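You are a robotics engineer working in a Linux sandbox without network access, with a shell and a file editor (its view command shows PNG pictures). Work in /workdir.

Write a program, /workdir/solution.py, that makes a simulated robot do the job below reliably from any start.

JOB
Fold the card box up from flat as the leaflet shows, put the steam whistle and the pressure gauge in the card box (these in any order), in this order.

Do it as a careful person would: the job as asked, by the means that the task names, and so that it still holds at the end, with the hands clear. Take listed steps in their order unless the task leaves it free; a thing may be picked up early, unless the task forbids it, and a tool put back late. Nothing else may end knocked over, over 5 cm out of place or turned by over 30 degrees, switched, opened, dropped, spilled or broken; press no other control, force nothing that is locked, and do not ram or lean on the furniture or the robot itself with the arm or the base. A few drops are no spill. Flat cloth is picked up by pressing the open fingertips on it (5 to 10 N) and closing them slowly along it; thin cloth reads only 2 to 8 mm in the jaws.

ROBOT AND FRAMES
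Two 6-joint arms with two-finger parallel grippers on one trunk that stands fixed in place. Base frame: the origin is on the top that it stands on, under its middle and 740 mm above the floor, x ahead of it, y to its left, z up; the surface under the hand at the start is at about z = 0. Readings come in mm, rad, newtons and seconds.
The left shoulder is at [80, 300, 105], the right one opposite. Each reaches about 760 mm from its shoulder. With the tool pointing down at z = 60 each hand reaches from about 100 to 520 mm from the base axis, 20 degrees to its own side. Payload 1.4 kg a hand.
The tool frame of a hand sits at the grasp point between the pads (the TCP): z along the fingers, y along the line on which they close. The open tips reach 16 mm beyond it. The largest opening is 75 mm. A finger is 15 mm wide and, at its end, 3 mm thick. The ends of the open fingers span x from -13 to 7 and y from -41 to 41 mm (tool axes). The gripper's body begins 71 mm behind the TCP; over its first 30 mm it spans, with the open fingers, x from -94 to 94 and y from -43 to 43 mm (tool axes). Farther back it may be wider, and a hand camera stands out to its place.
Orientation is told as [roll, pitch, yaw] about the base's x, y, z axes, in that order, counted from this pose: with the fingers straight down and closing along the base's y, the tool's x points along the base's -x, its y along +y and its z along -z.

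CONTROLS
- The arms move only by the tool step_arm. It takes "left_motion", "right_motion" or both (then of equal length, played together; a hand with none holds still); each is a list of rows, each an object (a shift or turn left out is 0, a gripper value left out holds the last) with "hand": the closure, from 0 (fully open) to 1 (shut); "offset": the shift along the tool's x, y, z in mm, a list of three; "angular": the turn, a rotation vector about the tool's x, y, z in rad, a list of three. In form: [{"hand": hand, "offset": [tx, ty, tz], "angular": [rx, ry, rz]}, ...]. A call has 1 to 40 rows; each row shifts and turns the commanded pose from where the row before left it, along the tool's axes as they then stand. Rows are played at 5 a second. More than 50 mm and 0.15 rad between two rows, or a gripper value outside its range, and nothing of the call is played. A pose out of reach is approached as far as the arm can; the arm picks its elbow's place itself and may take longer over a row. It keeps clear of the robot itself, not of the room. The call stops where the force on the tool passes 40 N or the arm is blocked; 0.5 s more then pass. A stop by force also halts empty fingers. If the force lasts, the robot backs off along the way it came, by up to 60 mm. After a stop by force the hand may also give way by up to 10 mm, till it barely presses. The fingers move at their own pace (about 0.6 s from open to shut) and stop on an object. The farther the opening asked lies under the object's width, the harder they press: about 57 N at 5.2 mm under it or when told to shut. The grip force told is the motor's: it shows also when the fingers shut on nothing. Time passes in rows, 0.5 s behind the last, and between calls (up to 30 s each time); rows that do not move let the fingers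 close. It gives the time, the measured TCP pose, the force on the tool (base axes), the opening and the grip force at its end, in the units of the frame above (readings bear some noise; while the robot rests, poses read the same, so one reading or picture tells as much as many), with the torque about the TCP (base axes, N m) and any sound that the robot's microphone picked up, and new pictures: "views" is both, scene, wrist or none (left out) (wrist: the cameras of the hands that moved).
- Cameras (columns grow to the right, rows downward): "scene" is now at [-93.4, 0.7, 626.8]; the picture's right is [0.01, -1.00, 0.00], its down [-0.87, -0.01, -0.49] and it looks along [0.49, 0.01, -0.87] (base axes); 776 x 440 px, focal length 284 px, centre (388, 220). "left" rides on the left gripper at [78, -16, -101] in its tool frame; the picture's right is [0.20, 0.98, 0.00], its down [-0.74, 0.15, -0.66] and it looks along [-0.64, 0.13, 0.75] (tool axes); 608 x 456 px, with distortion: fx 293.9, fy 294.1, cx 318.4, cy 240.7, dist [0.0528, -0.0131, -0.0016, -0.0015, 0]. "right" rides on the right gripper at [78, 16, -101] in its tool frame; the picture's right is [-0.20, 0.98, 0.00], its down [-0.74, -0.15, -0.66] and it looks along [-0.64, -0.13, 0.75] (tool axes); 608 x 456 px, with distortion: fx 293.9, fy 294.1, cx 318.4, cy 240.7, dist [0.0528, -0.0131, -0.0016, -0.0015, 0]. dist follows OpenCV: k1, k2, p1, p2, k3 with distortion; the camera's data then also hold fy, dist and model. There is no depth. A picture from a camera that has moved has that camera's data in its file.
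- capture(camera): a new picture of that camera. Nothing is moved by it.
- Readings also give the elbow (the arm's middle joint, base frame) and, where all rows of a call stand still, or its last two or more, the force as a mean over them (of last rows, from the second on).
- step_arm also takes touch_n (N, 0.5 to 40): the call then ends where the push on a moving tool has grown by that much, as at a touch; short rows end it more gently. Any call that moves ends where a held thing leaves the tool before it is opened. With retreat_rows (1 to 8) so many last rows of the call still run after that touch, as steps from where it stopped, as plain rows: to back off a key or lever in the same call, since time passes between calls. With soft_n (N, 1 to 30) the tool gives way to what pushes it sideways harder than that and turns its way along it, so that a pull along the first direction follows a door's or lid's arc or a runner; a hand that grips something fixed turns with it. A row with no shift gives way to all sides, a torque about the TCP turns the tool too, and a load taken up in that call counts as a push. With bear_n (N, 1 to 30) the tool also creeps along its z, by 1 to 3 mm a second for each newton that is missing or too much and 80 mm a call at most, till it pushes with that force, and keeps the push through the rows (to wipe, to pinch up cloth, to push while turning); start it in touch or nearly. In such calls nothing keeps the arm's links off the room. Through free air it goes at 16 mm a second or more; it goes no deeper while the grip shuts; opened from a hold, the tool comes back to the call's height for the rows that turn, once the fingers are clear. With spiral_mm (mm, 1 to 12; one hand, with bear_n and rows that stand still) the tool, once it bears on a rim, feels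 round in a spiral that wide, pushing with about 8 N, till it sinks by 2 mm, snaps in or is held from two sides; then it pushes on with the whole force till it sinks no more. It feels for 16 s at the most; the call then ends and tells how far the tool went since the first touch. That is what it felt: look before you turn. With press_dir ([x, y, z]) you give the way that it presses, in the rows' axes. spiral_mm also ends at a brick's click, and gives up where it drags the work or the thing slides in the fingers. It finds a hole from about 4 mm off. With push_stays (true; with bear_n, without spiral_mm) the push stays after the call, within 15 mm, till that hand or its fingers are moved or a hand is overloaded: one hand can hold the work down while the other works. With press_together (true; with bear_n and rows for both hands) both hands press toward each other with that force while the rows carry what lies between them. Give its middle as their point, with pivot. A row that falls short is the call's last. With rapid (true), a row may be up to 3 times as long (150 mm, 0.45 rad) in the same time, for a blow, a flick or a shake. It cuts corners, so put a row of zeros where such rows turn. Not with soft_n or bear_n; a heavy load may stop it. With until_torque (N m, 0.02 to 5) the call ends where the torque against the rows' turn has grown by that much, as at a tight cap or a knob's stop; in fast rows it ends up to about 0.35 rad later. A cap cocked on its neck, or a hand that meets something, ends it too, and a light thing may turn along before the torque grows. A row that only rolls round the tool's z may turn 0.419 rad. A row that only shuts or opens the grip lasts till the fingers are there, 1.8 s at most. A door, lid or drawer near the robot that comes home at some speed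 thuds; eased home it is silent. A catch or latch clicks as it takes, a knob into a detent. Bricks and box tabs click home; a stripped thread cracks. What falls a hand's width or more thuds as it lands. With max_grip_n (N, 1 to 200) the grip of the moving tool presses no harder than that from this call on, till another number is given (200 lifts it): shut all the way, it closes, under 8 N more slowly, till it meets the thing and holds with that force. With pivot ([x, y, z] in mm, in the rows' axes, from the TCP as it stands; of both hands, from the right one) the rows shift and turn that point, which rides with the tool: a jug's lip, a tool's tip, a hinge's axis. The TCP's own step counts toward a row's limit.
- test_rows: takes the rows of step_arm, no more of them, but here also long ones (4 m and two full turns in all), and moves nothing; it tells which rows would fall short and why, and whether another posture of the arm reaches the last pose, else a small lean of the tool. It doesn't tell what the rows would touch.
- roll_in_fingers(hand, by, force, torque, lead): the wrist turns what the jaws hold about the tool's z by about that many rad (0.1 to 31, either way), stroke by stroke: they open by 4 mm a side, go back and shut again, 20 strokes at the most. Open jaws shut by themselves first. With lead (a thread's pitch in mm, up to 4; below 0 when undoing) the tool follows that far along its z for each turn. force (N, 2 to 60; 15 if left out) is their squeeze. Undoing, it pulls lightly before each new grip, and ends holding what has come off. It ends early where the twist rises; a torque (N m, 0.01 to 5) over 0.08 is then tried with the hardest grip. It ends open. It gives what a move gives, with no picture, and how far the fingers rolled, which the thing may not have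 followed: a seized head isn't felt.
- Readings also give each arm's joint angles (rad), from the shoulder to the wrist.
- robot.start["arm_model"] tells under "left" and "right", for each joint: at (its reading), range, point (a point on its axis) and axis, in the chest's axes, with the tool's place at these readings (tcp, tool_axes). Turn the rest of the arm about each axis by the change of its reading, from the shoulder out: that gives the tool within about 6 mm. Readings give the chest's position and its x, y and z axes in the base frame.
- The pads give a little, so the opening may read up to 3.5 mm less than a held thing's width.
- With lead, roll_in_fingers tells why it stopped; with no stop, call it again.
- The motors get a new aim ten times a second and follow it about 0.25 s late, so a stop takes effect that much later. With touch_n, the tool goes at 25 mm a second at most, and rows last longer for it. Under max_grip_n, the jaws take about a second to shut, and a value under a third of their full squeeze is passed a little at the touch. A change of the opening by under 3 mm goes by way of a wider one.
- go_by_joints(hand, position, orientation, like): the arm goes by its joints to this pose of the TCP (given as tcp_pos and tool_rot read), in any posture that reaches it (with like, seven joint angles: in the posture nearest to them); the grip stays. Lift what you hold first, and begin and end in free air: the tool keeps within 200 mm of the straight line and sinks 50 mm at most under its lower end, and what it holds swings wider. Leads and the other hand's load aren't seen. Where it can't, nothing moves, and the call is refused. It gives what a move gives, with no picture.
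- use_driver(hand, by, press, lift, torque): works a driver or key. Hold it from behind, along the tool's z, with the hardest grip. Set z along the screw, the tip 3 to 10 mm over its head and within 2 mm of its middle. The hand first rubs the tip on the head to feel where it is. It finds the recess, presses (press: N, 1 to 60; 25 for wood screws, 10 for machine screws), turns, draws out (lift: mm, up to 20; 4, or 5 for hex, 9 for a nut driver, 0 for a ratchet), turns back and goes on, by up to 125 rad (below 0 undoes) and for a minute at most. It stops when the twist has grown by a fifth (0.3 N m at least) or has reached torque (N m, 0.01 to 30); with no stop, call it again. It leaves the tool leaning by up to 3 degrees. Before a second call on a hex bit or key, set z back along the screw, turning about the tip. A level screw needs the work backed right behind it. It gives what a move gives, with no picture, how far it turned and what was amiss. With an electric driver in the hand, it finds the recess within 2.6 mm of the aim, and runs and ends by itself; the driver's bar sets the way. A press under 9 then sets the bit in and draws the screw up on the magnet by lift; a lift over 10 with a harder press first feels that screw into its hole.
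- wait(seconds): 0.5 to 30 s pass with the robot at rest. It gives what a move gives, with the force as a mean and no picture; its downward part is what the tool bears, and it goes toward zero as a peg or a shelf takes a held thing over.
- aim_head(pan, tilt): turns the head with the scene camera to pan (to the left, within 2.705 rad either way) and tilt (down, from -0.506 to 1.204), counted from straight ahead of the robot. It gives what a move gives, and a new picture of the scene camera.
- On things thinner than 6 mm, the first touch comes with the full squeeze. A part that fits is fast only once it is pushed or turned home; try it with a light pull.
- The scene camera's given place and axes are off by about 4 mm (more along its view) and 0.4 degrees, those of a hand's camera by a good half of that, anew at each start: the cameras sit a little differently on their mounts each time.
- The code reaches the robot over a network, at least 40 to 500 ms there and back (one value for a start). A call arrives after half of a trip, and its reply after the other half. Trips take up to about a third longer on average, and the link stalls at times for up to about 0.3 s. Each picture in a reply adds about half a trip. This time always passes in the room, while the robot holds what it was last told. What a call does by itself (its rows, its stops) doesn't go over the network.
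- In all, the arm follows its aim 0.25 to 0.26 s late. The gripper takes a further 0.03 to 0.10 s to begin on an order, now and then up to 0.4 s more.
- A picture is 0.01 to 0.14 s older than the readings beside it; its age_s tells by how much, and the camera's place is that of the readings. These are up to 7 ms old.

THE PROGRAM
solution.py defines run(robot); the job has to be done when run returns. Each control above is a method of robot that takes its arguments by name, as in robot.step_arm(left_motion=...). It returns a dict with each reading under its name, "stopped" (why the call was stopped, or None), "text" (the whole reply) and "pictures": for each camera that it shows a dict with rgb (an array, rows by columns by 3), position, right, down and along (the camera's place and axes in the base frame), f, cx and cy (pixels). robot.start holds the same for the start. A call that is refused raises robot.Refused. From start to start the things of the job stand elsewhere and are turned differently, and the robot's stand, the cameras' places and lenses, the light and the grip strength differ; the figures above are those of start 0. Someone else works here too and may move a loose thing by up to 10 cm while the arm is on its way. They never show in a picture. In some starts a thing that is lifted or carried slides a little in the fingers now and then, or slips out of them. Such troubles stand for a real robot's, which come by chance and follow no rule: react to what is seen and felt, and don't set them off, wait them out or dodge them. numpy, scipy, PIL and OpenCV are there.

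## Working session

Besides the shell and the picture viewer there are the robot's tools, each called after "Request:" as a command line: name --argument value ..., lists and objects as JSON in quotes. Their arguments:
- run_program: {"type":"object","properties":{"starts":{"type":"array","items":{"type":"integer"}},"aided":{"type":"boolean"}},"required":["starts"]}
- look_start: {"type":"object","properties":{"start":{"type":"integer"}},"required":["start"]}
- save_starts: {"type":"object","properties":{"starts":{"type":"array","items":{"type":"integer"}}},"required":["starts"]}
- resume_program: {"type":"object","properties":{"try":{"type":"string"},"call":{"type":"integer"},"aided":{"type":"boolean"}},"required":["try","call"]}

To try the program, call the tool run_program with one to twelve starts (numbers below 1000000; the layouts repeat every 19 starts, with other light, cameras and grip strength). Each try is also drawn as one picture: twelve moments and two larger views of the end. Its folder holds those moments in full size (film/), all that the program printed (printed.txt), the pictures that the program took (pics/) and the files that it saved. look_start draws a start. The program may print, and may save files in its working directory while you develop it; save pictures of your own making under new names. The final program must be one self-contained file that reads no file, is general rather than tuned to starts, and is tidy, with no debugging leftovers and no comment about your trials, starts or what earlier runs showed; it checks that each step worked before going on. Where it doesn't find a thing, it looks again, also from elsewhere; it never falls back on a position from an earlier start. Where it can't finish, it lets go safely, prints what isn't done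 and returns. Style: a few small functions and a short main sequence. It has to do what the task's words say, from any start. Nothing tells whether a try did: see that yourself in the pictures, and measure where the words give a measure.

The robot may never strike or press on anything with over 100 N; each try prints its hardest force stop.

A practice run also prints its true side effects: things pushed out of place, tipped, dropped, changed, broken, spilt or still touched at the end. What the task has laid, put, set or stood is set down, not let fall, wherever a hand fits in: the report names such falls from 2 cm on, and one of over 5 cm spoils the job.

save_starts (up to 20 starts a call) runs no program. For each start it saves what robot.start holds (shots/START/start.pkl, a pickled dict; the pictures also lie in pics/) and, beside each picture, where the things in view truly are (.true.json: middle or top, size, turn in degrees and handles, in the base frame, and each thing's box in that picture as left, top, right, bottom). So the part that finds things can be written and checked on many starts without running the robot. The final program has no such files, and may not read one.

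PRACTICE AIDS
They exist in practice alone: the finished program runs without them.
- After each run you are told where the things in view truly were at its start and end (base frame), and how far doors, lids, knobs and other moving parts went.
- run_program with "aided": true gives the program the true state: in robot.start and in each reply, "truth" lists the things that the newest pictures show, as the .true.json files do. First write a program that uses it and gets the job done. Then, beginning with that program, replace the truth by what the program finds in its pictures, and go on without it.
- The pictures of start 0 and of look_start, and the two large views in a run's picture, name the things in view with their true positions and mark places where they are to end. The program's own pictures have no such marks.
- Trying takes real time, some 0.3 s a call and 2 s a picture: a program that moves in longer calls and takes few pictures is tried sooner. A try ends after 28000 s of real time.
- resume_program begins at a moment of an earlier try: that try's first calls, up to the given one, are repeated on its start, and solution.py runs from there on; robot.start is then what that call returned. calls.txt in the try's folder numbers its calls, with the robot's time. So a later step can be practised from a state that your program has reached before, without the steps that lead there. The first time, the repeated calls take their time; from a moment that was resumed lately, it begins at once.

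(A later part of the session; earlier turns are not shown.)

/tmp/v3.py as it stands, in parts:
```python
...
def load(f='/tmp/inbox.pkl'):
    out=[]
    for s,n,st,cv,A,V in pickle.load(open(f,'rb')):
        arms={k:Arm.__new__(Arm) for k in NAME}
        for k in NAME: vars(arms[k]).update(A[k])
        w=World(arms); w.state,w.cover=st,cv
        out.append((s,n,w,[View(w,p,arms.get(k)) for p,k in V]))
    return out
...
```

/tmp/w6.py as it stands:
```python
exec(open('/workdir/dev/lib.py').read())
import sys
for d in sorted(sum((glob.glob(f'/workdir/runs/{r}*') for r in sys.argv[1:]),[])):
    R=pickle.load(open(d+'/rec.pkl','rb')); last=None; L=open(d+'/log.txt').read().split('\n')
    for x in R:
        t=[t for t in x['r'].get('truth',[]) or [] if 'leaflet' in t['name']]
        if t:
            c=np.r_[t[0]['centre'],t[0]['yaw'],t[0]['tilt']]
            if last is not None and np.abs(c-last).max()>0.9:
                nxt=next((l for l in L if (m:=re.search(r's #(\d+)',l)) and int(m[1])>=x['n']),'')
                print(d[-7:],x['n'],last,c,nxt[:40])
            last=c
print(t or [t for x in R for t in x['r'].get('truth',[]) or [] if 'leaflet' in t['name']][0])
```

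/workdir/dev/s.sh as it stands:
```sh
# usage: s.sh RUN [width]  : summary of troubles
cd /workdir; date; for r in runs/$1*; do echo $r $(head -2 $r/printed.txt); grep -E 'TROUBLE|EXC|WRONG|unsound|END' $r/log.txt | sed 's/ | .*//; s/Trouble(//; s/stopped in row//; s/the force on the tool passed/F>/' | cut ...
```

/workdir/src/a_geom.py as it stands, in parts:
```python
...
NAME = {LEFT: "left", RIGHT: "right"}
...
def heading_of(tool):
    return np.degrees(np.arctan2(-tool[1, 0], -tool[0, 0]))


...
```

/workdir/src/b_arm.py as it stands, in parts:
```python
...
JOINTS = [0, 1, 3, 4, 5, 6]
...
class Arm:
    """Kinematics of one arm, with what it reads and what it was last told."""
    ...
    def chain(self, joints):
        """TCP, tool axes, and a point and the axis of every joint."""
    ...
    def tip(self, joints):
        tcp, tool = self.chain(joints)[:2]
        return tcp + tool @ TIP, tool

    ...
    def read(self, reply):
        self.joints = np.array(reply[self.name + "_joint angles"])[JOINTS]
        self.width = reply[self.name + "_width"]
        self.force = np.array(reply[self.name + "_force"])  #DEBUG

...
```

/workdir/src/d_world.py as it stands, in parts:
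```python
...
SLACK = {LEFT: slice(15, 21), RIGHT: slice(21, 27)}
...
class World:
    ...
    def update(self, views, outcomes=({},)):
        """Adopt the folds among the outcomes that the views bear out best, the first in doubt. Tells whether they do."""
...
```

Request:
run_program --starts '[48,52,53,55,39,45,49,54]' --aided true

```text
start 48: the program ran to its end; ended at 874 s after 482 calls; force stops 1, the hardest at 40 N; side effects: none; picture: runs/049_start48/film.png
truly, at the start (base frame, mm): card box middle [266.0, -48.0, 2.0], turned 77.0 degrees; steam whistle middle [401.0, 269.0, 14.0], turned 136.0 degrees; card box inside top [262.0, -47.0, 3.0], turned 77.0 degrees; pressure gauge middle [406.0, -393.0, 12.0], turned 114.0 degrees; card box left front ear middle [322.0, -181.0, 2.0], turned to 0.0 degrees (shut 90.0, open 0.0); card box left inner wall middle [227.0, -216.0, 2.0], turned to 0.0 degrees (shut 90.0, open 0.0); card box right inner wall middle [305.0, 119.0, 2.0], turned to 0.0 degrees (shut 90.0, open 0.0); card box left wall top middle [234.0, -189.0, 2.0], turned to 0.0 degrees (shut 90.0, open 0.0); card box left outer wall middle [240.0, -163.0, 2.0], turned to 0.0 degrees (shut 90.0, open 0.0); card box right wall top middle [299.0, 93.0, 2.0], turned to 0.0 degrees (shut 90.0, open 0.0); card box front wall middle [350.0, -68.0, 2.0], turned to 0.0 degrees (shut 90.0, open 0.0); card box right front ear middle [375.0, 47.0, 2.0], turned to 0.0 degrees (shut 90.0, open 0.0); card box right outer wall middle [293.0, 66.0, 2.0], turned to 0.0 degrees (shut 90.0, open 0.0); card box right back ear middle [210.0, 84.0, 2.0], turned to 0.0 degrees (shut 90.0, open 0.0); card box left back ear middle [158.0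, -143.0, 2.0], turned to 0.0 degrees (shut 90.0, open 0.0); box leaflet middle [588.0, 1.0, 133.0], turned -91.0 degrees
truly, at the end (base frame, mm): card box middle [259.0, -8.0, 1.0], turned 87.0 degrees; steam whistle middle [286.0, -3.0, 17.0], turned -3.0 degrees; card box inside top [255.0, -8.0, 3.0], turned 87.0 degrees; pressure gauge middle [238.0, 0.0, 14.0], turned 156.0 degrees; card box left wall top middle [254.0, -98.0, 49.0], turned to 93.5 degrees (shut 90.0, open 0.0); card box left outer wall middle [254.0, -101.0, 26.0], turned to 89.4 degrees (shut 90.0, open 0.0); card box left inner wall middle [254.0, -94.0, 25.0], turned to 85.7 degrees (shut 90.0, open 0.0); card box right wall top middle [264.0, 82.0, 49.0], turned to 93.4 degrees (shut 90.0, open 0.0); card box right outer wall middle [264.0, 85.0, 26.0], turned to 89.4 degrees (shut 90.0, open 0.0); card box right inner wall middle [264.0, 78.0, 25.0], turned to 85.8 degrees (shut 90.0, open 0.0); card box front wall middle [321.0, -12.0, 26.0], turned to 89.9 degrees (shut 90.0, open 0.0); card box back wall middle [198.0, -5.0, 26.0], turned to 90.2 degrees (shut 90.0, open 0.0); brass bonnet middle [205.0, 655.0, 39.0], turned 90.0 degrees; box leaflet middle [588.0, 1.0, 133.0], turned -91.0 degrees
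truly, parts that move: card box left front ear turns from 90 (shut) to 0 (open) degrees: 0 at the start, -75.6 to 163 on the way, 89.5 at the end; card box left inner wall turns from 90 (shut) to 0 (open) degrees: 0 at the start, -0.3 to 111.3 on the way, 85.7 at the end; card box right inner wall turns from 90 (shut) to 0 (open) degrees: 0 at the start, -0.1 to 111 on the way, 85.8 at the end; card box left wall top turns from 90 (shut) to 0 (open) degrees: 0 at the start, 0 to 98.5 on the way, 93.5 at the end; card box left outer wall turns from 90 (shut) to 0 (open) degrees: 0 at the start, -0.2 to 90.6 on the way, 89.4 at the end; card box right wall top turns from 90 (shut) to 0 (open) degrees: 0 at the start, -0.5 to 98.5 on the way, 93.4 at the end; card box front wall turns from 90 (shut) to 0 (open) degrees: 0 at the start, 0 to 160.4 on the way, 89.9 at the end; card box right front ear turns from 90 (shut) to 0 (open) degrees: 0 at the start, -75.6 to 165.1 on the way, 89.5 at the end

start 52: the program ran to its end; ended at 858 s after 551 calls; force stops 0; side effects: none; picture: runs/049_start52/film.png
truly, at the start (base frame, mm): card box middle [260.0, 81.0, 2.0], turned 125.0 degrees; steam whistle middle [446.0, 265.0, 14.0], turned 82.0 degrees; card box inside top [256.0, 78.0, 3.0], turned 125.0 degrees; pressure gauge middle [199.0, -224.0, 12.0], turned -82.0 degrees; card box right front ear middle [261.0, 225.0, 2.0], turned to 0.0 degrees (shut 90.0, open 0.0); card box front wall middle [330.0, 130.0, 2.0], turned to 0.0 degrees (shut 90.0, open 0.0); card box right outer wall middle [192.0, 176.0, 2.0], turned to 0.0 degrees (shut 90.0, open 0.0); card box left inner wall middle [359.0, -60.0, 2.0], turned to 0.0 degrees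 (shut 90.0, open 0.0); card box right wall top middle [176.0, 199.0, 2.0], turned to 0.0 degrees (shut 90.0, open 0.0); card box right inner wall middle [161.0, 221.0, 2.0], turned to 0.0 degrees (shut 90.0, open 0.0); card box left front ear middle [396.0, 34.0, 2.0], turned to 0.0 degrees (shut 90.0, open 0.0); card box left wall top middle [343.0, -38.0, 2.0], turned to 0.0 degrees (shut 90.0, open 0.0); card box left back ear middle [258.0, -64.0, 2.0], turned to 0.0 degrees (shut 90.0, open 0.0); box leaflet middle [570.0, -34.0, 133.0], turned -71.0 degrees; card box left outer wall middle [328.0, -15.0, 2.0], turned to 0.0 degrees (shut 90.0, open 0.0); card box right back ear middle [123.0, 127.0, 2.0], turned to 0.0 degrees (shut 90.0, open 0.0)
truly, at the end (base frame, mm): card box middle [250.0, 12.0, 1.0], turned 92.0 degrees; steam whistle middle [278.0, 13.0, 17.0], turned 1.0 degrees; card box inside top [246.0, 12.0, 3.0], turned 92.0 degrees; pressure gauge middle [224.0, 0.0, 14.0], turned -20.0 degrees; card box right wall top middle [248.0, 102.0, 49.0], turned to 92.4 degrees (shut 90.0, open 0.0); card box right outer wall middle [248.0, 105.0, 26.0], turned to 89.4 degrees (shut 90.0, open 0.0); card box right inner wall middle [248.0, 98.0, 26.0], turned to 86.7 degrees (shut 90.0, open 0.0); card box left wall top middle [253.0, -78.0, 49.0], turned to 92.4 degrees (shut 90.0, open 0.0); card box left outer wall middle [253.0, -82.0, 26.0], turned to 89.4 degrees (shut 90.0, open 0.0); card box left front ear middle [289.0, -77.0, 26.0], turned to 89.5 degrees (shut 90.0, open 0.0); card box left inner wall middle [253.0, -74.0, 26.0], turned to 86.8 degrees (shut 90.0, open 0.0); card box left back ear middle [218.0, -79.0, 24.0], turned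 to 89.5 degrees (shut 90.0, open 0.0); card box front wall middle [313.0, 14.0, 26.0], turned to 86.9 degrees (shut 90.0, open 0.0); card box back wall middle [189.0, 10.0, 26.0], turned to 89.8 degrees (shut 90.0, open 0.0); box leaflet middle [570.0, -34.0, 133.0], turned -71.0 degrees
truly, parts that move: card box right front ear turns from 90 (shut) to 0 (open) degrees: 0 at the start, -76.4 to 162.4 on the way, 89.5 at the end; card box front wall turns from 90 (shut) to 0 (open) degrees: 0 at the start, 0 to 160.6 on the way, 86.9 at the end; card box right outer wall turns from 90 (shut) to 0 (open) degrees: 0 at the start, -0.2 to 91.5 on the way, 89.4 at the end; card box left inner wall turns from 90 (shut) to 0 (open) degrees: 0 at the start, -0.2 to 111.1 on the way, 86.8 at the end; card box right wall top turns from 90 (shut) to 0 (open) degrees: 0 at the start, -0.1 to 98.5 on the way, 92.4 at the end; card box right inner wall turns from 90 (shut) to 0 (open) degrees: 0 at the start, 0 to 109.7 on the way, 86.7 at the end; card box left front ear turns from 90 (shut) to 0 (open) degrees: 0 at the start, -76.4 to 160 on the way, 89.5 at the end; card box left wall top turns from 90 (shut) to 0 (open) degrees: 0 at the start, -0.6 to 99 on the way, 92.4 at the end

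start 53: the program ran to its end; ended at 824 s after 515 calls; force stops 0; side effects: none; picture: runs/049_start53/film.png
truly, at the start (base frame, mm): card box middle [233.0, 8.0, 2.0], turned 107.0 degrees; steam whistle middle [365.0, 311.0, 14.0], turned -45.0 degrees; card box inside top [229.0, 7.0, 3.0], turned 107.0 degrees; pressure gauge middle [310.0, -278.0, 12.0], turned -6.0 degrees; card box left inner wall middle [283.0, -156.0, 2.0], turned to 0.0 degrees (shut 90.0, open 0.0); box leaflet middle [488.0, -70.0, 133.0], turned -92.0 degrees; card box left wall top middle [275.0, -130.0, 2.0], turned to 0.0 degrees (shut 90.0, open 0.0); card box left front ear middle [347.0, -79.0, 2.0], turned to 0.0 degrees (shut 90.0, open 0.0); card box left outer wall middle [267.0, -104.0, 2.0], turned to 0.0 degrees (shut 90.0, open 0.0); card box right front ear middle [280.0, 145.0, 2.0], turned to 0.0 degrees (shut 90.0, open 0.0); card box left back ear middle [186.0, -128.0, 2.0], turned to 0.0 degrees (shut 90.0, open 0.0); card box right inner wall middle [183.0, 173.0, 2.0], turned to 0.0 degrees (shut 90.0, open 0.0); card box right wall top middle [191.0, 147.0, 2.0], turned to 0.0 degrees (shut 90.0, open 0.0); card box right outer wall middle [199.0, 121.0, 2.0], turned to 0.0 degrees (shut 90.0, open 0.0); card box front wall middle [315.0, 33.0, 2.0], turned to 0.0 degrees (shut 90.0, open 0.0); card box back wall middle [151.0, -17.0, 2.0], turned to 0.0 degrees (shut 90.0, open 0.0)
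truly, at the end (base frame, mm): card box middle [244.0, 4.0, 1.0], turned 90.0 degrees; steam whistle middle [270.0, 5.0, 17.0], turned -180.0 degrees; card box inside top [240.0, 4.0, 3.0], turned 90.0 degrees; pressure gauge middle [222.0, 11.0, 14.0], turned 158.0 degrees; card box right wall top middle [243.0, 94.0, 49.0], turned to 92.5 degrees (shut 90.0, open 0.0); card box left wall top middle [244.0, -86.0, 49.0], turned to 90.7 degrees (shut 90.0, open 0.0); card box right outer wall middle [243.0, 97.0, 26.0], turned to 89.4 degrees (shut 90.0, open 0.0); card box left front ear middle [279.0, -86.0, 24.0], turned to 89.5 degrees (shut 90.0, open 0.0); card box left outer wall middle [244.0, -90.0, 26.0], turned to 89.4 degrees (shut 90.0, open 0.0); card box right inner wall middle [243.0, 90.0, 26.0], turned to 86.7 degrees (shut 90.0, open 0.0); card box left inner wall middle [244.0, -83.0, 26.0], turned to 88.4 degrees (shut 90.0, open 0.0); box leaflet middle [518.0, -89.0, 133.0], turned -84.0 degrees; card box front wall middle [305.0, 4.0, 26.0], turned to 89.5 degrees (shut 90.0, open 0.0); card box back wall middle [182.0, 3.0, 26.0], turned to 90.4 degrees (shut 90.0, open 0.0)
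truly, parts that move: card box left inner wall turns from 90 (shut) to 0 (open) degrees: 0 at the start, 0 to 111.2 on the way, 88.4 at the end; card box left wall top turns from 90 (shut) to 0 (open) degrees: 0 at the start, -1.5 to 98.3 on the way, 90.7 at the end; card box left front ear turns from 90 (shut) to 0 (open) degrees: 0 at the start, -77.1 to 161.2 on the way, 89.5 at the end; card box left outer wall turns from 90 (shut) to 0 (open) degrees: 0 at the start, -0.2 to 90.6 on the way, 89.4 at the end; card box right front ear turns from 90 (shut) to 0 (open) degrees: 0 at the start, -77.1 to 161.5 on the way, 89.5 at the end; card box left back ear turns from 90 (shut) to 0 (open) degrees: 0 at the start, -78.9 to 163.2 on the way, 89.5 at the end; card box right inner wall turns from 90 (shut) to 0 (open) degrees: 0 at the start, 0 to 110.7 on the way, 86.7 at the end; card box right wall top turns from 90 (shut) to 0 (open) degrees: 0 at the start, -0.1 to 98.7 on the way, 92.5 at the end

start 55: the program ran to its end; ended at 875 s after 527 calls; force stops 0; side effects: none; picture: runs/049_start55/film.png
truly, at the start (base frame, mm): card box middle [398.0, -71.0, 2.0], turned -108.0 degrees; steam whistle middle [253.0, 229.0, 14.0], turned -43.0 degrees; card box inside top [401.0, -72.0, 3.0], turned -108.0 degrees; pressure gauge middle [186.0, -236.0, 12.0], turned -96.0 degrees; card box right inner wall middle [344.0, -234.0, 2.0], turned to 0.0 degrees (shut 90.0, open 0.0); card box right back ear middle [441.0, -209.0, 2.0], turned to 0.0 degrees (shut 90.0, open 0.0); card box right wall top middle [352.0, -209.0, 2.0], turned to 0.0 degrees (shut 90.0, open 0.0); card box right outer wall middle [361.0, -183.0, 2.0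], turned to 0.0 degrees (shut 90.0, open 0.0); card box right front ear middle [281.0, -156.0, 2.0], turned to 0.0 degrees (shut 90.0, open 0.0); card box left inner wall middle [452.0, 92.0, 2.0], turned to 0.0 degrees (shut 90.0, open 0.0); card box back wall middle [479.0, -98.0, 2.0], turned to 0.0 degrees (shut 90.0, open 0.0); card box left front ear middle [354.0, 66.0, 2.0], turned to 0.0 degrees (shut 90.0, open 0.0); card box left wall top middle [443.0, 66.0, 2.0], turned to 0.0 degrees (shut 90.0, open 0.0); card box left outer wall middle [435.0, 40.0, 2.0], turned to 0.0 degrees (shut 90.0, open 0.0); card box front wall middle [316.0, -44.0, 2.0], turned to 0.0 degrees (shut 90.0, open 0.0); box leaflet middle [637.0, -69.0, 133.0], turned -91.0 degrees
truly, at the end (base frame, mm): card box middle [268.0, -2.0, 1.0], turned -91.0 degrees; steam whistle middle [294.0, 0.0, 17.0], turned 180.0 degrees; card box inside top [272.0, -2.0, 3.0], turned -91.0 degrees; pressure gauge middle [245.0, 16.0, 14.0], turned 24.0 degrees; card box right wall top middle [267.0, -92.0, 49.0], turned to 93.5 degrees (shut 90.0, open 0.0); card box right outer wall middle [267.0, -96.0, 26.0], turned to 89.4 degrees (shut 90.0, open 0.0); card box right back ear middle [301.0, -93.0, 24.0], turned to 89.5 degrees (shut 90.0, open 0.0); card box left wall top middle [269.0, 88.0, 49.0], turned to 93.3 degrees (shut 90.0, open 0.0); card box right inner wall middle [267.0, -88.0, 25.0], turned to 85.7 degrees (shut 90.0, open 0.0); card box left outer wall middle [269.0, 91.0, 26.0], turned to 89.4 degrees (shut 90.0, open 0.0); card box right front ear middle [232.0, -92.0, 24.0], turned to 89.5 degrees (shut 90.0, open 0.0); card box left back ear middle [304.0, 88.0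, 24.0], turned to 89.5 degrees (shut 90.0, open 0.0); card box left inner wall middle [269.0, 84.0, 25.0], turned to 85.8 degrees (shut 90.0, open 0.0); card box back wall middle [330.0, -3.0, 26.0], turned to 89.9 degrees (shut 90.0, open 0.0); card box front wall middle [207.0, -1.0, 26.0], turned to 90.4 degrees (shut 90.0, open 0.0); box leaflet middle [637.0, -69.0, 133.0], turned -91.0 degrees
truly, parts that move: card box right inner wall turns from 90 (shut) to 0 (open) degrees: 0 at the start, 0 to 111.2 on the way, 85.7 at the end; card box right back ear turns from 90 (shut) to 0 (open) degrees: 0 at the start, -77.1 to 164.2 on the way, 89.5 at the end; card box right wall top turns from 90 (shut) to 0 (open) degrees: 0 at the start, -0.6 to 98.5 on the way, 93.5 at the end; card box right outer wall turns from 90 (shut) to 0 (open) degrees: 0 at the start, -0.2 to 90.6 on the way, 89.4 at the end; card box right front ear turns from 90 (shut) to 0 (open) degrees: 0 at the start, -77.8 to 162.4 on the way, 89.5 at the end; card box left inner wall turns from 90 (shut) to 0 (open) degrees: 0 at the start, -0.4 to 111.2 on the way, 85.8 at the end; card box back wall turns from 90 (shut) to 0 (open) degrees: 0 at the start, 0 to 160.7 on the way, 89.9 at the end; card box left front ear turns from 90 (shut) to 0 (open) degrees: 0 at the start, -77.8 to 166.9 on the way, 89.5 at the end

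start 39: the program ran to its end; ended at 1401 s after 648 calls; force stops 8, the hardest at 40 N; side effects: none; picture: runs/049_start39/film.png
truly, at the start (base frame, mm): card box middle [372.0, -99.0, 2.0], turned -112.0 degrees; steam whistle middle [199.0, 165.0, 14.0], turned 126.0 degrees; card box inside top [376.0, -101.0, 3.0], turned -112.0 degrees; pressure gauge middle [307.0, -394.0, 12.0], turned 142.0 degrees; card box right back ear middle [407.0, -239.0, 2.0], turned to 0.0 degrees (shut 90.0, open 0.0); card box right inner wall middle [308.0, -259.0, 2.0], turned to 0.0 degrees (shut 90.0, open 0.0); card box right wall top middle [318.0, -234.0, 2.0], turned to 0.0 degrees (shut 90.0, open 0.0); card box right outer wall middle [328.0, -208.0, 2.0], turned to 0.0 degrees (shut 90.0, open 0.0); card box back wall middle [452.0, -131.0, 2.0], turned to -0.0 degrees (shut 90.0, open 0.0); card box right front ear middle [250.0, -176.0, 2.0], turned to 0.0 degrees (shut 90.0, open 0.0); card box left inner wall middle [436.0, 60.0, 2.0], turned to 0.0 degrees (shut 90.0, open 0.0); card box front wall middle [293.0, -67.0, 2.0], turned to 0.0 degrees (shut 90.0, open 0.0); card box left wall top middle [426.0, 35.0, 2.0], turned to 0.0 degrees (shut 90.0, open 0.0); card box left front ear middle [337.0, 41.0, 2.0], turned to 0.0 degrees (shut 90.0, open 0.0); box leaflet middle [609.0, -69.0, 133.0], turned -95.0 degrees; card box left outer wall middle [416.0, 10.0, 2.0], turned to 0.0 degrees (shut 90.0, open 0.0)
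truly, at the end (base frame, mm): card box middle [266.0, 18.0, 2.0], turned -93.0 degrees; steam whistle middle [323.0, 340.0, 14.0], turned 89.0 degrees; card box inside top [270.0, 18.0, 3.0], turned -93.0 degrees; pressure gauge middle [307.0, -394.0, 12.0], turned 142.0 degrees; card box left wall top middle [272.0, 141.0, 43.0], turned to 33.3 degrees (shut 90.0, open 0.0); card box left inner wall middle [271.0, 120.0, 55.0], turned to 73.4 degrees (shut 90.0, open 0.0); card box right inner wall middle [257.0, -152.0, 8.0], turned to 15.5 degrees (shut 90.0, open 0.0); card box left outer wall middle [271.0, 126.0, 20.0], turned to 51.6 degrees (shut 90.0, open 0.0); card box left back ear middle [305.0, 106.0, 24.0], turned to 90.0 degrees (shut 90.0, open 0.0); card box left front ear middle [228.0, 112.0, 31.0], turned to 86.3 degrees (shut 90.0, open 0.0); card box right wall top middle [258.0, -126.0, 2.0], turned to -0.4 degrees (shut 90.0, open 0.0); card box right outer wall middle [260.0, -99.0, 2.0], turned to 0.6 degrees (shut 90.0, open 0.0); card box right back ear middle [296.0, -78.0, 24.0], turned to 80.6 degrees (shut 90.0, open 0.0); card box right front ear middle [217.0, -78.0, 31.0], turned to 71.8 degrees (shut 90.0, open 0.0); card box back wall middle [327.0, 15.0, 26.0], turned to 90.0 degrees (shut 90.0, open 0.0); card box front wall middle [197.0, 22.0, 25.0], turned to 73.2 degrees (shut 90.0, open 0.0)
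truly, parts that move: card box right back ear turns from 90 (shut) to 0 (open) degrees: 0 at the start, -73.3 to 162.6 on the way, 80.6 at the end; card box right inner wall turns from 90 (shut) to 0 (open) degrees: 0 at the start, -0.1 to 40.5 on the way, 15.5 at the end; card box right wall top turns from 90 (shut) to 0 (open) degrees: 0 at the start, -0.4 to 5.1 on the way, -0.4 at the end; card box right outer wall turns from 90 (shut) to 0 (open) degrees: 0 at the start, -0.2 to 3.2 on the way, 0.6 at the end; card box back wall turns from 90 (shut) to 0 (open) degrees: -0 at the start, -0 to 160 on the way, 90 at the end; card box right front ear turns from 90 (shut) to 0 (open) degrees: 0 at the start, -0.1 to 162.9 on the way, 71.8 at the end; card box left inner wall turns from 90 (shut) to 0 (open) degrees: 0 at the start, -0.1 to 123.1 on the way, 73.4 at the end; card box front wall turns from 90 (shut) to 0 (open) degrees: 0 at the start, 0 to 133.2 on the way, 73.2 at the end
Stopped: an inner wall would not fold. Not done: folding the box, putting the whistle and the gauge in

start 45: the program ran to its end; ended at 927 s after 525 calls; force stops 1, the hardest at 40 N; side effects: none; picture: runs/049_start45/film.png
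truly, at the start (base frame, mm): card box middle [302.0, 149.0, 2.0], turned 120.0 degrees; steam whistle middle [466.0, 448.0, 14.0], turned -116.0 degrees; card box inside top [298.0, 147.0, 3.0], turned 120.0 degrees; pressure gauge middle [217.0, -71.0, 12.0], turned 55.0 degrees; card box right front ear middle [316.0, 293.0, 2.0], turned to 0.0 degrees (shut 90.0, open 0.0); card box front wall middle [376.0, 192.0, 2.0], turned to 0.0 degrees (shut 90.0, open 0.0); card box right outer wall middle [243.0, 251.0, 2.0], turned to 0.0 degrees (shut 90.0, open 0.0); card box right wall top middle [229.0, 274.0, 2.0], turned to 0.0 degrees (shut 90.0, open 0.0); card box right inner wall middle [215.0, 298.0, 2.0], turned to 0.0 degrees (shut 90.0, open 0.0); card box left front ear middle [434.0, 91.0, 2.0], turned to 0.0 degrees (shut 90.0, open 0.0); card box right back ear middle [170.0, 208.0, 2.0], turned to 0.0 degrees (shut 90.0, open 0.0); card box left outer wall middle [361.0, 48.0, 2.0], turned to 0.0 degrees (shut 90.0, open 0.0); box leaflet middle [618.0, 121.0, 133.0], turned -93.0 degrees; card box back wall middle [228.0, 106.0, 2.0], turned to 0.0 degrees (shut 90.0, open 0.0); card box left wall top middle [375.0, 24.0, 2.0], turned to 0.0 degrees (shut 90.0, open 0.0); card box left inner wall middle [388.0, 1.0, 2.0], turned to 0.0 degrees (shut 90.0, open 0.0)
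truly, at the end (base frame, mm): card box middle [264.0, 2.0, 1.0], turned 90.0 degrees; steam whistle middle [291.0, 6.0, 17.0], turned 180.0 degrees; card box inside top [260.0, 2.0, 3.0], turned 90.0 degrees; pressure gauge middle [242.0, -9.0, 14.0], turned 23.0 degrees; card box left wall top middle [263.0, -88.0, 50.0], turned to 88.3 degrees (shut 90.0, open 0.0); card box right wall top middle [265.0, 93.0, 49.0], turned to 93.4 degrees (shut 90.0, open 0.0); card box left outer wall middle [263.0, -91.0, 26.0], turned to 89.4 degrees (shut 90.0, open 0.0); card box right outer wall middle [265.0, 96.0, 26.0], turned to 89.4 degrees (shut 90.0, open 0.0); card box right front ear middle [299.0, 92.0, 24.0], turned to 89.5 degrees (shut 90.0, open 0.0); card box left inner wall middle [263.0, -84.0, 26.0], turned to 90.8 degrees (shut 90.0, open 0.0); card box right inner wall middle [264.0, 89.0, 25.0], turned to 85.8 degrees (shut 90.0, open 0.0); card box front wall middle [325.0, 2.0, 26.0], turned to 90.2 degrees (shut 90.0, open 0.0); card box back wall middle [202.0, 3.0, 26.0], turned to 90.3 degrees (shut 90.0, open 0.0); box leaflet middle [618.0, 121.0, 133.0], turned -93.0 degrees
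truly, parts that move: card box right front ear turns from 90 (shut) to 0 (open) degrees: 0 at the start, -78.4 to 163.4 on the way, 89.5 at the end; card box front wall turns from 90 (shut) to 0 (open) degrees: 0 at the start, 0 to 160.9 on the way, 90.2 at the end; card box right outer wall turns from 90 (shut) to 0 (open) degrees: 0 at the start, -0.2 to 91.1 on the way, 89.4 at the end; card box right wall top turns from 90 (shut) to 0 (open) degrees: 0 at the start, 0 to 98.7 on the way, 93.4 at the end; card box right inner wall turns from 90 (shut) to 0 (open) degrees: 0 at the start, -0.4 to 110.7 on the way, 85.8 at the end; card box left front ear turns from 90 (shut) to 0 (open) degrees: 0 at the start, -78.4 to 158.9 on the way, 89.5 at the end; card box right back ear turns from 90 (shut) to 0 (open) degrees: 0 at the start, -78.3 to 167.3 on the way, 89.5 at the end; card box left outer wall turns from 90 (shut) to 0 (open) degrees: 0 at the start, -0.2 to 90.6 on the way, 89.4 at the end

start 49: the program ran to its end; ended at 867 s after 472 calls; force stops 0; side effects: none; picture: runs/049_start49/film.png
truly, at the start (base frame, mm): card box middle [155.0, -22.0, 2.0], turned 88.0 degrees; steam whistle middle [284.0, -208.0, 14.0], turned 123.0 degrees; card box inside top [151.0, -22.0, 3.0], turned 88.0 degrees; pressure gauge middle [293.0, 293.0, 12.0], turned 81.0 degrees; card box left front ear middle [234.0, -143.0, 2.0], turned to 0.0 degrees (shut 90.0, open 0.0); card box right front ear middle [244.0, 91.0, 2.0], turned to 0.0 degrees (shut 90.0, open 0.0); card box left inner wall middle [148.0, -194.0, 2.0], turned to 0.0 degrees (shut 90.0, open 0.0); card box right inner wall middle [162.0, 149.0, 2.0], turned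 to 0.0 degrees (shut 90.0, open 0.0); card box left wall top middle [149.0, -167.0, 2.0], turned to 0.0 degrees (shut 90.0, open 0.0); card box right wall top middle [161.0, 122.0, 2.0], turned to 0.0 degrees (shut 90.0, open 0.0); card box left outer wall middle [150.0, -140.0, 2.0], turned to 0.0 degrees (shut 90.0, open 0.0); card box right outer wall middle [160.0, 95.0, 2.0], turned to 0.0 degrees (shut 90.0, open 0.0); card box front wall middle [241.0, -26.0, 2.0], turned to 0.0 degrees (shut 90.0, open 0.0); card box left back ear middle [66.0, -136.0, 2.0], turned to 0.0 degrees (shut 90.0, open 0.0); card box right back ear middle [76.0, 98.0, 2.0], turned to 0.0 degrees (shut 90.0, open 0.0); card box back wall middle [69.0, -19.0, 2.0], turned to 0.0 degrees (shut 90.0, open 0.0)
truly, at the end (base frame, mm): card box middle [263.0, -1.0, 1.0], turned 90.0 degrees; steam whistle middle [295.0, -5.0, 17.0], turned -180.0 degrees; card box inside top [259.0, -1.0, 3.0], turned 90.0 degrees; pressure gauge middle [242.0, -10.0, 14.0], turned 22.0 degrees; card box right wall top middle [263.0, 89.0, 49.0], turned to 93.1 degrees (shut 90.0, open 0.0); card box right outer wall middle [263.0, 93.0, 26.0], turned to 89.4 degrees (shut 90.0, open 0.0); card box left wall top middle [264.0, -91.0, 50.0], turned to 87.9 degrees (shut 90.0, open 0.0); card box right inner wall middle [263.0, 85.0, 26.0], turned to 86.0 degrees (shut 90.0, open 0.0); card box left outer wall middle [264.0, -95.0, 26.0], turned to 89.4 degrees (shut 90.0, open 0.0); card box left inner wall middle [264.0, -87.0, 26.0], turned to 91.2 degrees (shut 90.0, open 0.0); card box front wall middle [325.0, -1.0, 26.0], turned to 88.9 degrees (shut 90.0, open 0.0); card box back wall middle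 [202.0, -1.0, 26.0], turned to 90.9 degrees (shut 90.0, open 0.0)
truly, parts that move: card box left front ear turns from 90 (shut) to 0 (open) degrees: 0 at the start, -78.9 to 153.3 on the way, 89.5 at the end; card box right front ear turns from 90 (shut) to 0 (open) degrees: 0 at the start, -78.9 to 167.3 on the way, 89.5 at the end; card box left inner wall turns from 90 (shut) to 0 (open) degrees: 0 at the start, -0.3 to 110.3 on the way, 91.2 at the end; card box right inner wall turns from 90 (shut) to 0 (open) degrees: 0 at the start, 0 to 109.7 on the way, 86 at the end; card box left wall top turns from 90 (shut) to 0 (open) degrees: 0 at the start, -0.6 to 97.9 on the way, 87.9 at the end; card box right wall top turns from 90 (shut) to 0 (open) degrees: 0 at the start, -0.8 to 98.2 on the way, 93.1 at the end; card box left outer wall turns from 90 (shut) to 0 (open) degrees: 0 at the start, -0.2 to 90.6 on the way, 89.4 at the end; card box right outer wall turns from 90 (shut) to 0 (open) degrees: 0 at the start, -0.2 to 90.7 on the way, 89.4 at the end

start 54: the program ran to its end; ended at 879 s after 466 calls; force stops 0; side effects: none; picture: runs/049_start54/film.png
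truly, at the start (base frame, mm): card box middle [217.0, 136.0, 2.0], turned 79.0 degrees; steam whistle middle [312.0, 404.0, 14.0], turned 113.0 degrees; card box inside top [213.0, 137.0, 3.0], turned 79.0 degrees; pressure gauge middle [332.0, -162.0, 12.0], turned -3.0 degrees; card box right front ear middle [323.0, 234.0, 2.0], turned to 0.0 degrees (shut 90.0, open 0.0); box leaflet middle [497.0, 149.0, 133.0], turned -90.0 degrees; card box right inner wall middle [251.0, 305.0, 2.0], turned to 0.0 degrees (shut 90.0, open 0.0); card box right wall top middle [246.0, 278.0, 2.0], turned to 0.0 degrees (shut 90.0, open 0.0); card box right outer wall middle [240.0, 251.0, 2.0], turned to 0.0 degrees (shut 90.0, open 0.0); card box front wall middle [301.0, 120.0, 2.0], turned to 0.0 degrees (shut 90.0, open 0.0); card box right back ear middle [157.0, 267.0, 2.0], turned to 0.0 degrees (shut 90.0, open 0.0); card box back wall middle [133.0, 153.0, 2.0], turned to 0.0 degrees (shut 90.0, open 0.0); card box left front ear middle [277.0, 5.0, 2.0], turned to 0.0 degrees (shut 90.0, open 0.0); card box left inner wall middle [184.0, -32.0, 2.0], turned to 0.0 degrees (shut 90.0, open 0.0); card box left outer wall middle [195.0, 21.0, 2.0], turned to 0.0 degrees (shut 90.0, open 0.0); card box left wall top middle [189.0, -6.0, 2.0], turned to 0.0 degrees (shut 90.0, open 0.0)
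truly, at the end (base frame, mm): card box middle [243.0, 1.0, 1.0], turned 89.0 degrees; steam whistle middle [218.0, 7.0, 17.0], turned 0.0 degrees; card box inside top [239.0, 1.0, 3.0], turned 89.0 degrees; pressure gauge middle [265.0, -4.0, 14.0], turned -25.0 degrees; card box right wall top middle [245.0, 91.0, 49.0], turned to 93.6 degrees (shut 90.0, open 0.0); card box left wall top middle [241.0, -89.0, 49.0], turned to 90.9 degrees (shut 90.0, open 0.0); card box right outer wall middle [245.0, 95.0, 26.0], turned to 89.4 degrees (shut 90.0, open 0.0); card box left outer wall middle [241.0, -92.0, 26.0], turned to 89.4 degrees (shut 90.0, open 0.0); card box right inner wall middle [245.0, 88.0, 25.0], turned to 85.6 degrees (shut 90.0, open 0.0); card box left inner wall middle [241.0, -85.0, 26.0], turned to 88.2 degrees (shut 90.0, open 0.0); box leaflet middle [497.0, 149.0, 133.0], turned -90.0 degrees; card box left back ear middle [207.0, -88.0, 24.0], turned to 89.5 degrees (shut 90.0, open 0.0); card box front wall middle [304.0, 0.0, 26.0], turned to 91.0 degrees (shut 90.0, open 0.0); card box back wall middle [182.0, 2.0, 26.0], turned to 90.4 degrees (shut 90.0, open 0.0)
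truly, parts that move: card box right front ear turns from 90 (shut) to 0 (open) degrees: 0 at the start, -78.9 to 164.8 on the way, 89.5 at the end; card box right inner wall turns from 90 (shut) to 0 (open) degrees: 0 at the start, -0.3 to 109.5 on the way, 85.6 at the end; card box right wall top turns from 90 (shut) to 0 (open) degrees: 0 at the start, -1.2 to 98.5 on the way, 93.6 at the end; card box right outer wall turns from 90 (shut) to 0 (open) degrees: 0 at the start, -0.2 to 90.9 on the way, 89.4 at the end; card box front wall turns from 90 (shut) to 0 (open) degrees: 0 at the start, 0 to 161.2 on the way, 91 at the end; card box right back ear turns from 90 (shut) to 0 (open) degrees: 0 at the start, -78.3 to 163.5 on the way, 89.5 at the end; card box back wall turns from 90 (shut) to 0 (open) degrees: 0 at the start, 0 to 160.9 on the way, 90.4 at the end; card box left front ear turns from 90 (shut) to 0 (open) degrees: 0 at the start, -78.9 to 160 on the way, 89.5 at the end
```

```bash
cd /workdir; sh dev/s.sh 049 130 6; python3 /tmp/w6.py 049; grep -v SOUND runs/049_start39/log.txt | sed 's/ W=.*G=[-0-9,]*//; s/ W=[-0-9,]*//; s/stopped in row//; s/the force on the tool passed its limit/F>/' | grep -v TROUBLE | cut -c1-170 | sed -n '22,62p'
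```

```text
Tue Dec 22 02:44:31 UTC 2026
runs/049_start39 Stopped: an inner wall would not fold. Not done: folding the box, putting the whistle and the gauge in
[TROUBLE ' 2 (right hand): F> i <lambda>>raise_wall>fork] 328s #179
[TROUBLE ' 3 (right hand): F> i <lambda>>close_end>tuck] 718s #346
[TROUBLE ' 14 (left hand): F> i <lambda>>close_end>tuck] 887s #425
[TROUBLE ' 13 (left hand): F> i <lambda>>close_end>tuck] 953s #453
[TROUBLE ' 14 (left hand): F> i <lambda>>close_end>tuck] 1069s #506
[TROUBLE ' 10 (right hand): F>  <lambda>>close_end>tuck] 1159s #543
runs/049_start45
[TROUBLE ' 13 (right hand): F>  <lambda>>raise_wall>fork] 228s #153
[TROUBLE Moved() pick_up>come_above] 866s #485
[free END] 927s #525
runs/049_start48
[TROUBLE 'the steam whistle is gone') pick_up>come_above] 31s #12
[TROUBLE 'the steam whistle is gone') carry>pick_up>come_above] 36s #14
[TROUBLE ' 12 (right hand): F>  <lambda>>raise_wall>fork] 224s #126
[free END] 874s #482
runs/049_start49
[TROUBLE ' 4 (right hand): the held thing left the tool;  pick_up>move>play] 737s #385
[TROUBLE ' 4 (right hand): the held thing left the tool;  carry>pick_up>move] 742s #388
[free END] 867s #472
runs/049_start52
[free END] 857s #551
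runs/049_start53
[TROUBLE Moved() pick_up>come_above] 714s #422
[free END] 824s #515
runs/049_start54
  WRONG #197 enr est -5 true -39 [0, -168, -93, -15, 0]
  WRONG #200 enr est -5 true -39 [0]
  WRONG #204 enr est -1 true -39 [0]
  WRONG #211 enr est -1 true -39 [0, -12, -12, -12]
  WRONG #213 enr est -1 true -39 [0]
[TROUBLE ' 10 (left hand): the held thing left the tool;  travel>move>play] 754s #388
runs/049_start55
[TROUBLE Moved() pick_up>come_above] 29s #12
[free END] 875s #527
start53 87 [488. -70. 133. -92.   0.] [518. -89. 133. -84.   0.] [rolled 30] 145s #100 | r (71,1,13) e(-1
[{'name': 'box leaflet', 'centre': [637.0, -69.0, 133.0], 'size': [420.0, 193.0, 265.0], 'yaw': -91.0, 'tilt': 0, 'foot_top_z': [0.0, 265.0]}]
[free a long wall] 224s #124 | F=34 box=260,-6,2,-93,0 ERR 
[rolled 40] 249s #137 | r (56,7,7) e(-3,7,3) F(3,5,17) w=7 | F=119 box=259,-7,2,-92,0
[free a long wall] 257s #142 | F=70 box=258,-7,2,-92,0 ERR 
[rolled 30] 281s #154 | r (-76,-3,13) e(-4,-3,-4) F(-2,1,17) w=48 | N=15 F=70 box=259,-8,2,-92,0
[free a long wall] 286s #157 | N=14 F=70 box=258,-8,2,-92,0 ERR 
[rolled 40] 307s #168 | r (-72,-4,15) e(-5,-4,-4) F(-4,0,8) w=42 | N=61 F=69 box=262,-9,2,-92,0
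[free a long wall] 312s #171 | N=29 F=69 box=263,-10,2,-92,0 ERR 
[STOP  2 (right hand): F> ] 328s #179 | r (-83,-2,3) e(-8,-2,1) F(-1,-1,1) w=41 | N=30 F=69 box=262,-9,2,-92,0
[free recovered] 334s #185 | N=29 F=69 box=262,-9,2,-92,0 ERR 
[rolled 40] 361s #198 | r (-64,-1,6) e(1,-1,-7) F(-1,2,6) w=15 | N=111 F=69 box=262,-11,2,-93,0
[free a long wall] 369s #203 | N=73 F=69 box=264,-11,2,-92,0 ERR 
[laid] 405s #216 | r (20,-64,11) e(-13,-2,-7) F(8,2,23) w=0 | N=73 F=160 efl=-73 efr=-73 box=260,-12,2,-94,0
[free a long wall] 409s #219 | N=73 F=90 efl=-38 efr=-38 box=260,-12,2,-94,0 ERR efl:+8
MARK walls 219 409s
[rolled 34] 437s #231 | r (4,-152,8) e(4,5,-9) F(0,-2,12) w=27 | N=73 F=86 efl=-38 efr=-38 ir=5 box=260,-12,2,-94,0
[free an end flap] 441s #234 | N=73 F=86 efl=-38 efr=-38 ir=5 box=260,-12,2,-94,0 ERR efl:+8
[rolled 34] 464s #245 | r (0,-163,15) e(0,-9,-0) F(-0,-5,13) w=42 | N=73 F=84 efl=-38 efr=-38 tr=5 ir=40 box=260,-12,2,-94,0
[free an end flap] 468s #248 | N=73 F=84 efl=-38 efr=-38 ir=16 box=260,-12,2,-94,0 ERR efl:+8 tr:+5 ir:-6
[free an ear] 488s #256 | N=68 F=84 efl=-38 enr=88 efr=-38 ir=16 box=260,-12,2,-94,0 ERR N:+5 efl:+8
[free an ear] 514s #265 | N=68 F=84 efl=-38 enr=88 efr=91 ir=16 box=260,-12,2,-94,0 ERR 
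[rolled 34] 556s #282 | l (-1,164,16) e(-1,8,-1) F(0,3,12) w=41 | N=68 F=83 efl=-38 enr=87 efr=91 tl=6 il=35 ir=16 box=259,-12,2,-95,0
[free an end flap] 560s #285 | N=68 F=82 efl=-38 enr=87 efr=90 il=12 ir=16 box=259,-12,2,-95,0 ERR 
[free an ear] 580s #293 | N=68 F=82 enl=90 efl=-38 enr=87 efr=90 il=12 ir=16 box=259,-12,2,-95,0 ERR enl:-11
[free an ear] 605s #302 | N=68 F=83 enl=90 efl=92 enr=87 efr=90 il=12 ir=16 box=259,-11,2,-95,0 ERR enl:-12
MARK ears 302 605s
[free an end wall] 625s #310 | N=68 F=82 enl=90 efl=92 enr=87 efr=90 ol=35 tl=4 il=12 ir=16 box=259,-11,2,-95,0 ERR enl:-12
[free straight] 640s #316 | N=73 F=82 enl=90 efl=92 enr=86 efr=90 ol=36 tl=4 il=12 ir=16 box=263,-12,2,-97,0 ERR N:+6 enl:-12
[free straight] 653s #322 | N=73 F=91 enl=90 efl=92 enr=86 efr=90 ol=36 tl=4 il=12 ir=16 box=263,-12,2,-97,0 ERR enl:-14 efr:+9
[over] 668s #327 | l (-1,77,34) e(6,0,7) F(-1,3,8) w=37 | N=74 F=90 enl=94 efl=112 enr=86 efr=90 ol=91 tl=30 il=85 ir=16 box=263,-12,2,-97,0
[low] 670s #328 | l (-2,77,27) e(5,-0,18) F(2,2,11) w=37 | N=75 F=90 enl=93 efl=104 enr=86 efr=90 ol=91 tl=24 il=101 ir=16 box=263,-12,2,-97,0
[seat] 675s #330 | l (-2,86,26) e(5,-4,14) F(0,2,7) w=22 | N=79 F=90 enl=91 efl=92 enr=86 efr=90 ol=91 tl=35 il=113 ir=16 box=263,-12,2,-97,0
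[drag 10] 680s #332 | l (-4,91,-2) e(4,5,-6) F(-0,3,23) w=19 | N=82 F=90 enl=90 efl=91 enr=86 efr=90 ol=90 tl=47 il=123 ir=16 box=263,-12,2,-97,0
[wipe 12] 686s #334 | l (-10,107,-0) e(-2,17,-7) F(0,-10,7) w=18 | N=82 F=90 enl=90 efl=90 enr=86 efr=90 ol=91 tl=58 il=122 ir=16 box=262,-8,2,-96,0
[seat] 691s #336 | l (-9,96,13) e(-1,9,0) F(-0,6,-1) w=10 | N=83 F=90 enl=90 efl=90 enr=86 efr=90 ol=91 tl=58 il=122 or=3 ir=16 box=262,-8,5,-96,2
[wipe 14] 695s #337 | l (-12,117,-1) e(-4,16,-8) F(-0,-12,11) w=18 | N=82 F=90 enl=90 efl=90 enr=84 efr=88 ol=91 tl=58 il=121 ir=16 box=262,1,2,-96,0
[seat] 700s #339 | l (-9,105,14) e(-2,8,2) F(-1,4,-1) w=10 | N=82 F=90 enl=90 efl=90 enr=84 efr=88 ol=91 tl=58 il=122 or=3 ir=16 box=262,0,6,-96,3
[drag 13] 705s #341 | l (-9,107,1) e(-1,2,-3) F(0,2,26) w=10 | N=83 F=90 enl=90 efl=90 enr=84 efr=88 ol=91 tl=60 il=120 ir=16 box=263,0,2,-97,0
[wipe 12] 712s #343 | l (-10,118,-1) e(-2,9,-8) F(-0,-10,8) w=19 | N=83 F=90 enl=90 efl=90 enr=82 efr=86 ol=91 tl=59 il=120 ir=16 box=263,2,2,-97,0
[seat] 717s #345 | l (-7,107,14) e(0,3,1) F(-1,3,1) w=10 | N=82 F=90 enl=90 efl=90 enr=82 efr=86 ol=91 tl=58 il=122 ir=16 box=263,2,3,-97,1
[STOP  3 (right hand): F> ] 718s #346 | l (-7,106,13) e(1,-6,7) F(-0,2,0) w=18 | N=82 F=90 enl=90 efl=90 enr=82 efr=86 ol=90 tl=51 il=115 ir=16 box=263,3,2,-97,0
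[free recovered] 727s #353 | N=73 F=90 enl=86 efl=90 enr=77 efr=84 ol=51 tl=33 il=73 ir=16 box=263,2,2,-97,0 ERR enr:+9 efr:+8 tl:+11 il:-10
```

```bash
cd /workdir; grep -v SOUND runs/049_start53/log.txt | cut -c1-150 | sed -n '14,24p'; cat > /tmp/w7.py <<'E'
exec(open('/workdir/dev/lib.py').read())
import sys
R=pickle.load(open(f'/workdir/runs/{sys.argv[1]}/rec.pkl','rb'))
for x in R[int(sys.argv[2])-1:int(sys.argv[3])]:
    s=f"{x['n']} {x['name'][:7]} "
    if 'left_joint angles' in x['r']:
        for k in NAME:
            arm=Arm.__new__(Arm); vars(arm).update(x['arms'][k]); j=np.array(x['r'][NAME[k]+'_joint angles'])[JOINTS]+x['state'][SLACK[k]]; tip,tool=arm.tip(j)
            s+=f" | {tip.round()} h{heading_of(tool):.0f} elb {arm.chain(j)[2][3].round()} w{x['r'][NAME[k]+'_width']:.0f}"
    t=[t for t in x['r'].get('truth',[]) or [] if 'leaflet' in t['name']]
    print(s,t[0]['centre'] if t else '')
E
python3 /tmp/w7.py 049_start53 72 92; grep -h laid runs/04[679]*/log.txt | sed 's/.*| r (//; s/).*| N/ N/; s/ e[nf].*//' | tr '\n' ';' | cut -c1-1500
```

```text
MARK cleared 52 74s
[free slid] 101s #69 |  box=248,0,2,95,0 W=365,311,14,-45,0 G=336,-391,12,90,0 ERR 
[free slid] 119s #86 |  box=249,2,2,92,0 W=365,311,14,-45,0 G=336,-391,12,90,0 ERR 
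[rolled 30] 145s #100 | r (71,1,13) e(-1,1,-4) F(3,1,13) w=44 | F=10 box=251,2,2,92,0 W=365,311,14,-45,0 G=336,-391,12,90,0
[free a long wall] 149s #103 | F=10 box=248,2,2,92,0 W=365,311,14,-45,0 G=336,-391,12,90,0 ERR 
[rolled 40] 165s #114 | r (70,1,17) e(2,1,-3) F(4,1,10) w=42 | F=49 box=243,1,2,92,0 W=365,311,14,-45,0 G=336,-391,12,90,0
[free a long wall] 168s #117 | F=23 box=239,1,2,92,0 W=365,311,14,-45,0 G=336,-391,12,90,0 ERR 
[rolled 40] 187s #129 | r (71,2,18) e(5,2,3) F(4,1,10) w=37 | F=72 box=239,1,2,92,0 W=365,311,14,-45,0 G=336,-391,12,90,0
[free a long wall] 192s #133 | F=38 box=231,0,2,93,0 W=365,311,14,-45,0 G=336,-391,12,90,0 ERR 
[rolled 40] 211s #146 | r (57,1,4) e(-1,1,0) F(2,3,16) w=5 | F=123 box=230,-1,2,93,0 W=365,311,14,-45,0 G=336,-391,12,90,0
[free a long wall] 217s #151 | F=70 box=227,-1,2,94,0 W=365,311,14,-45,0 G=336,-391,12,90,0 ERR 
72 capture  
73 capture  
74 step_ar  | [248.  96.  17.] h-80 elb [226. 139. 273.] w0 | [ 256. -102.   17.] h80 elb [ 234. -144.  274.] w0 
75 capture  
76 capture  
77 step_ar  | [246.  96.   4.] h-79 elb [226. 138. 260.] w0 | [ 255. -102.    4.] h80 elb [ 235. -143.  261.] w0 
78 step_ar  | [248.  98.   4.] h-79 elb [236. 139. 261.] w0 | [ 254. -101.    5.] h80 elb [ 228. -142.  260.] w0 
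79 step_ar  | [249. 100.   3.] h-78 elb [254. 137. 260.] w0 | [ 254. -100.    5.] h81 elb [ 220. -141.  260.] w0 
80 step_ar  | [250. 101.   3.] h-77 elb [269. 133. 259.] w0 | [ 253. -100.    5.] h81 elb [ 213. -138.  260.] w0 
81 step_ar  | [257. 104.   2.] h-76 elb [285. 131. 258.] w0 | [246. -96.   5.] h81 elb [ 205. -135.  259.] w0 
82 step_ar  | [258. 104.   1.] h-75 elb [293. 126. 257.] w0 | [246. -96.   5.] h81 elb [ 205. -136.  259.] w0 
83 step_ar  | [259.  98.  82.] h-80 elb [238. 139. 338.] w0 | [250. -98.  82.] h80 elb [ 230. -141.  338.] w0 
84 capture  
85 capture  
86 capture  
87 step_ar  | [299. 290. 109.] h-30 elb [299. 284. 369.] w0 | [250. -99.  82.] h80 elb [ 230. -142.  338.] w0 [518.0, -89.0, 133.0]
88 step_ar  | [300. 290. 110.] h-30 elb [299. 284. 370.] w0 | [ 300. -291.  108.] h30 elb [ 298. -286.  368.] w0 [518.0, -89.0, 133.0]
89 step_ar  | [300. 290. 109.] h-30 elb [299. 284. 369.] w0 | [338.   4.  76.] h93 elb [332.  23. 336.] w70 [518.0, -89.0, 133.0]
90 step_ar  | [300. 290. 109.] h-30 elb [299. 284. 369.] w0 | [323.   3.  16.] h92 elb [331.  26. 276.] w70 [518.0, -89.0, 133.0]
91 capture  [518.0, -89.0, 133.0]
92 step_ar  | [300. 290. 110.] h-30 elb [299. 284. 370.] w0 | [325.   2.   6.] h92 elb [332.  25. 265.] w70 
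22,-69,12 N=72 F=161;-25,-60,17 N=161 F=90;17,-65,11 N=71 F=161;-28,-70,12 N=161 F=90;19,-63,12 N=71 F=161;-24,-63,13 N=161 F=90;20,-64,12 N=71 F=161;-27,-63,14 N=161 F=90;22,-65,12 N=71 F=161;-24,-63,19 N=152 F=90;21,-65,12 N=72 F=160;-25,-65,13 N=161 F=90;26,-68,14 N=74 F=160;-29,-59,21 N=156 F=90;20,-66,11 N=71 F=161;-28,-63,14 N=161 F=92;19,-71,11 N=71 F=161;-26,-57,20 N=152 F=90;18,-64,11 N=71 F=160;-29,-67,12 N=160 F=88;18,-64,11 N=72 F=161;-28,-67,13 N=159 F=89;18,-65,12 N=70 F=161;-28,-71,12 N=161 F=90;19,-67,11 N=70 F=161;-22,-62,15 N=161 F=90;19,-66,12 N=71 F=161;-24,-65,14 N=158 F=92;20,-64,11 N=73 F=160;22,-65,12 N=72 F=161;-28,-64,13 N=161 F=90;20,-64,12 N=69 F=160;-27,-68,12 N=161 F=90;21,-66,13 N=72 F=161;-24,-63,13 N=161 F=91;23,-70,12 N=70 F=161;-22,-58,15 N=161 F=88;22,-66,11 N=72 F=161;-27,-64,14 N=161 F=89;19,-65,11 N=72 F=161;-27,-68,13 N=161 F=91;22,-67,10 N=72 F=161;-28,-64,13 N=161 F=90;
```

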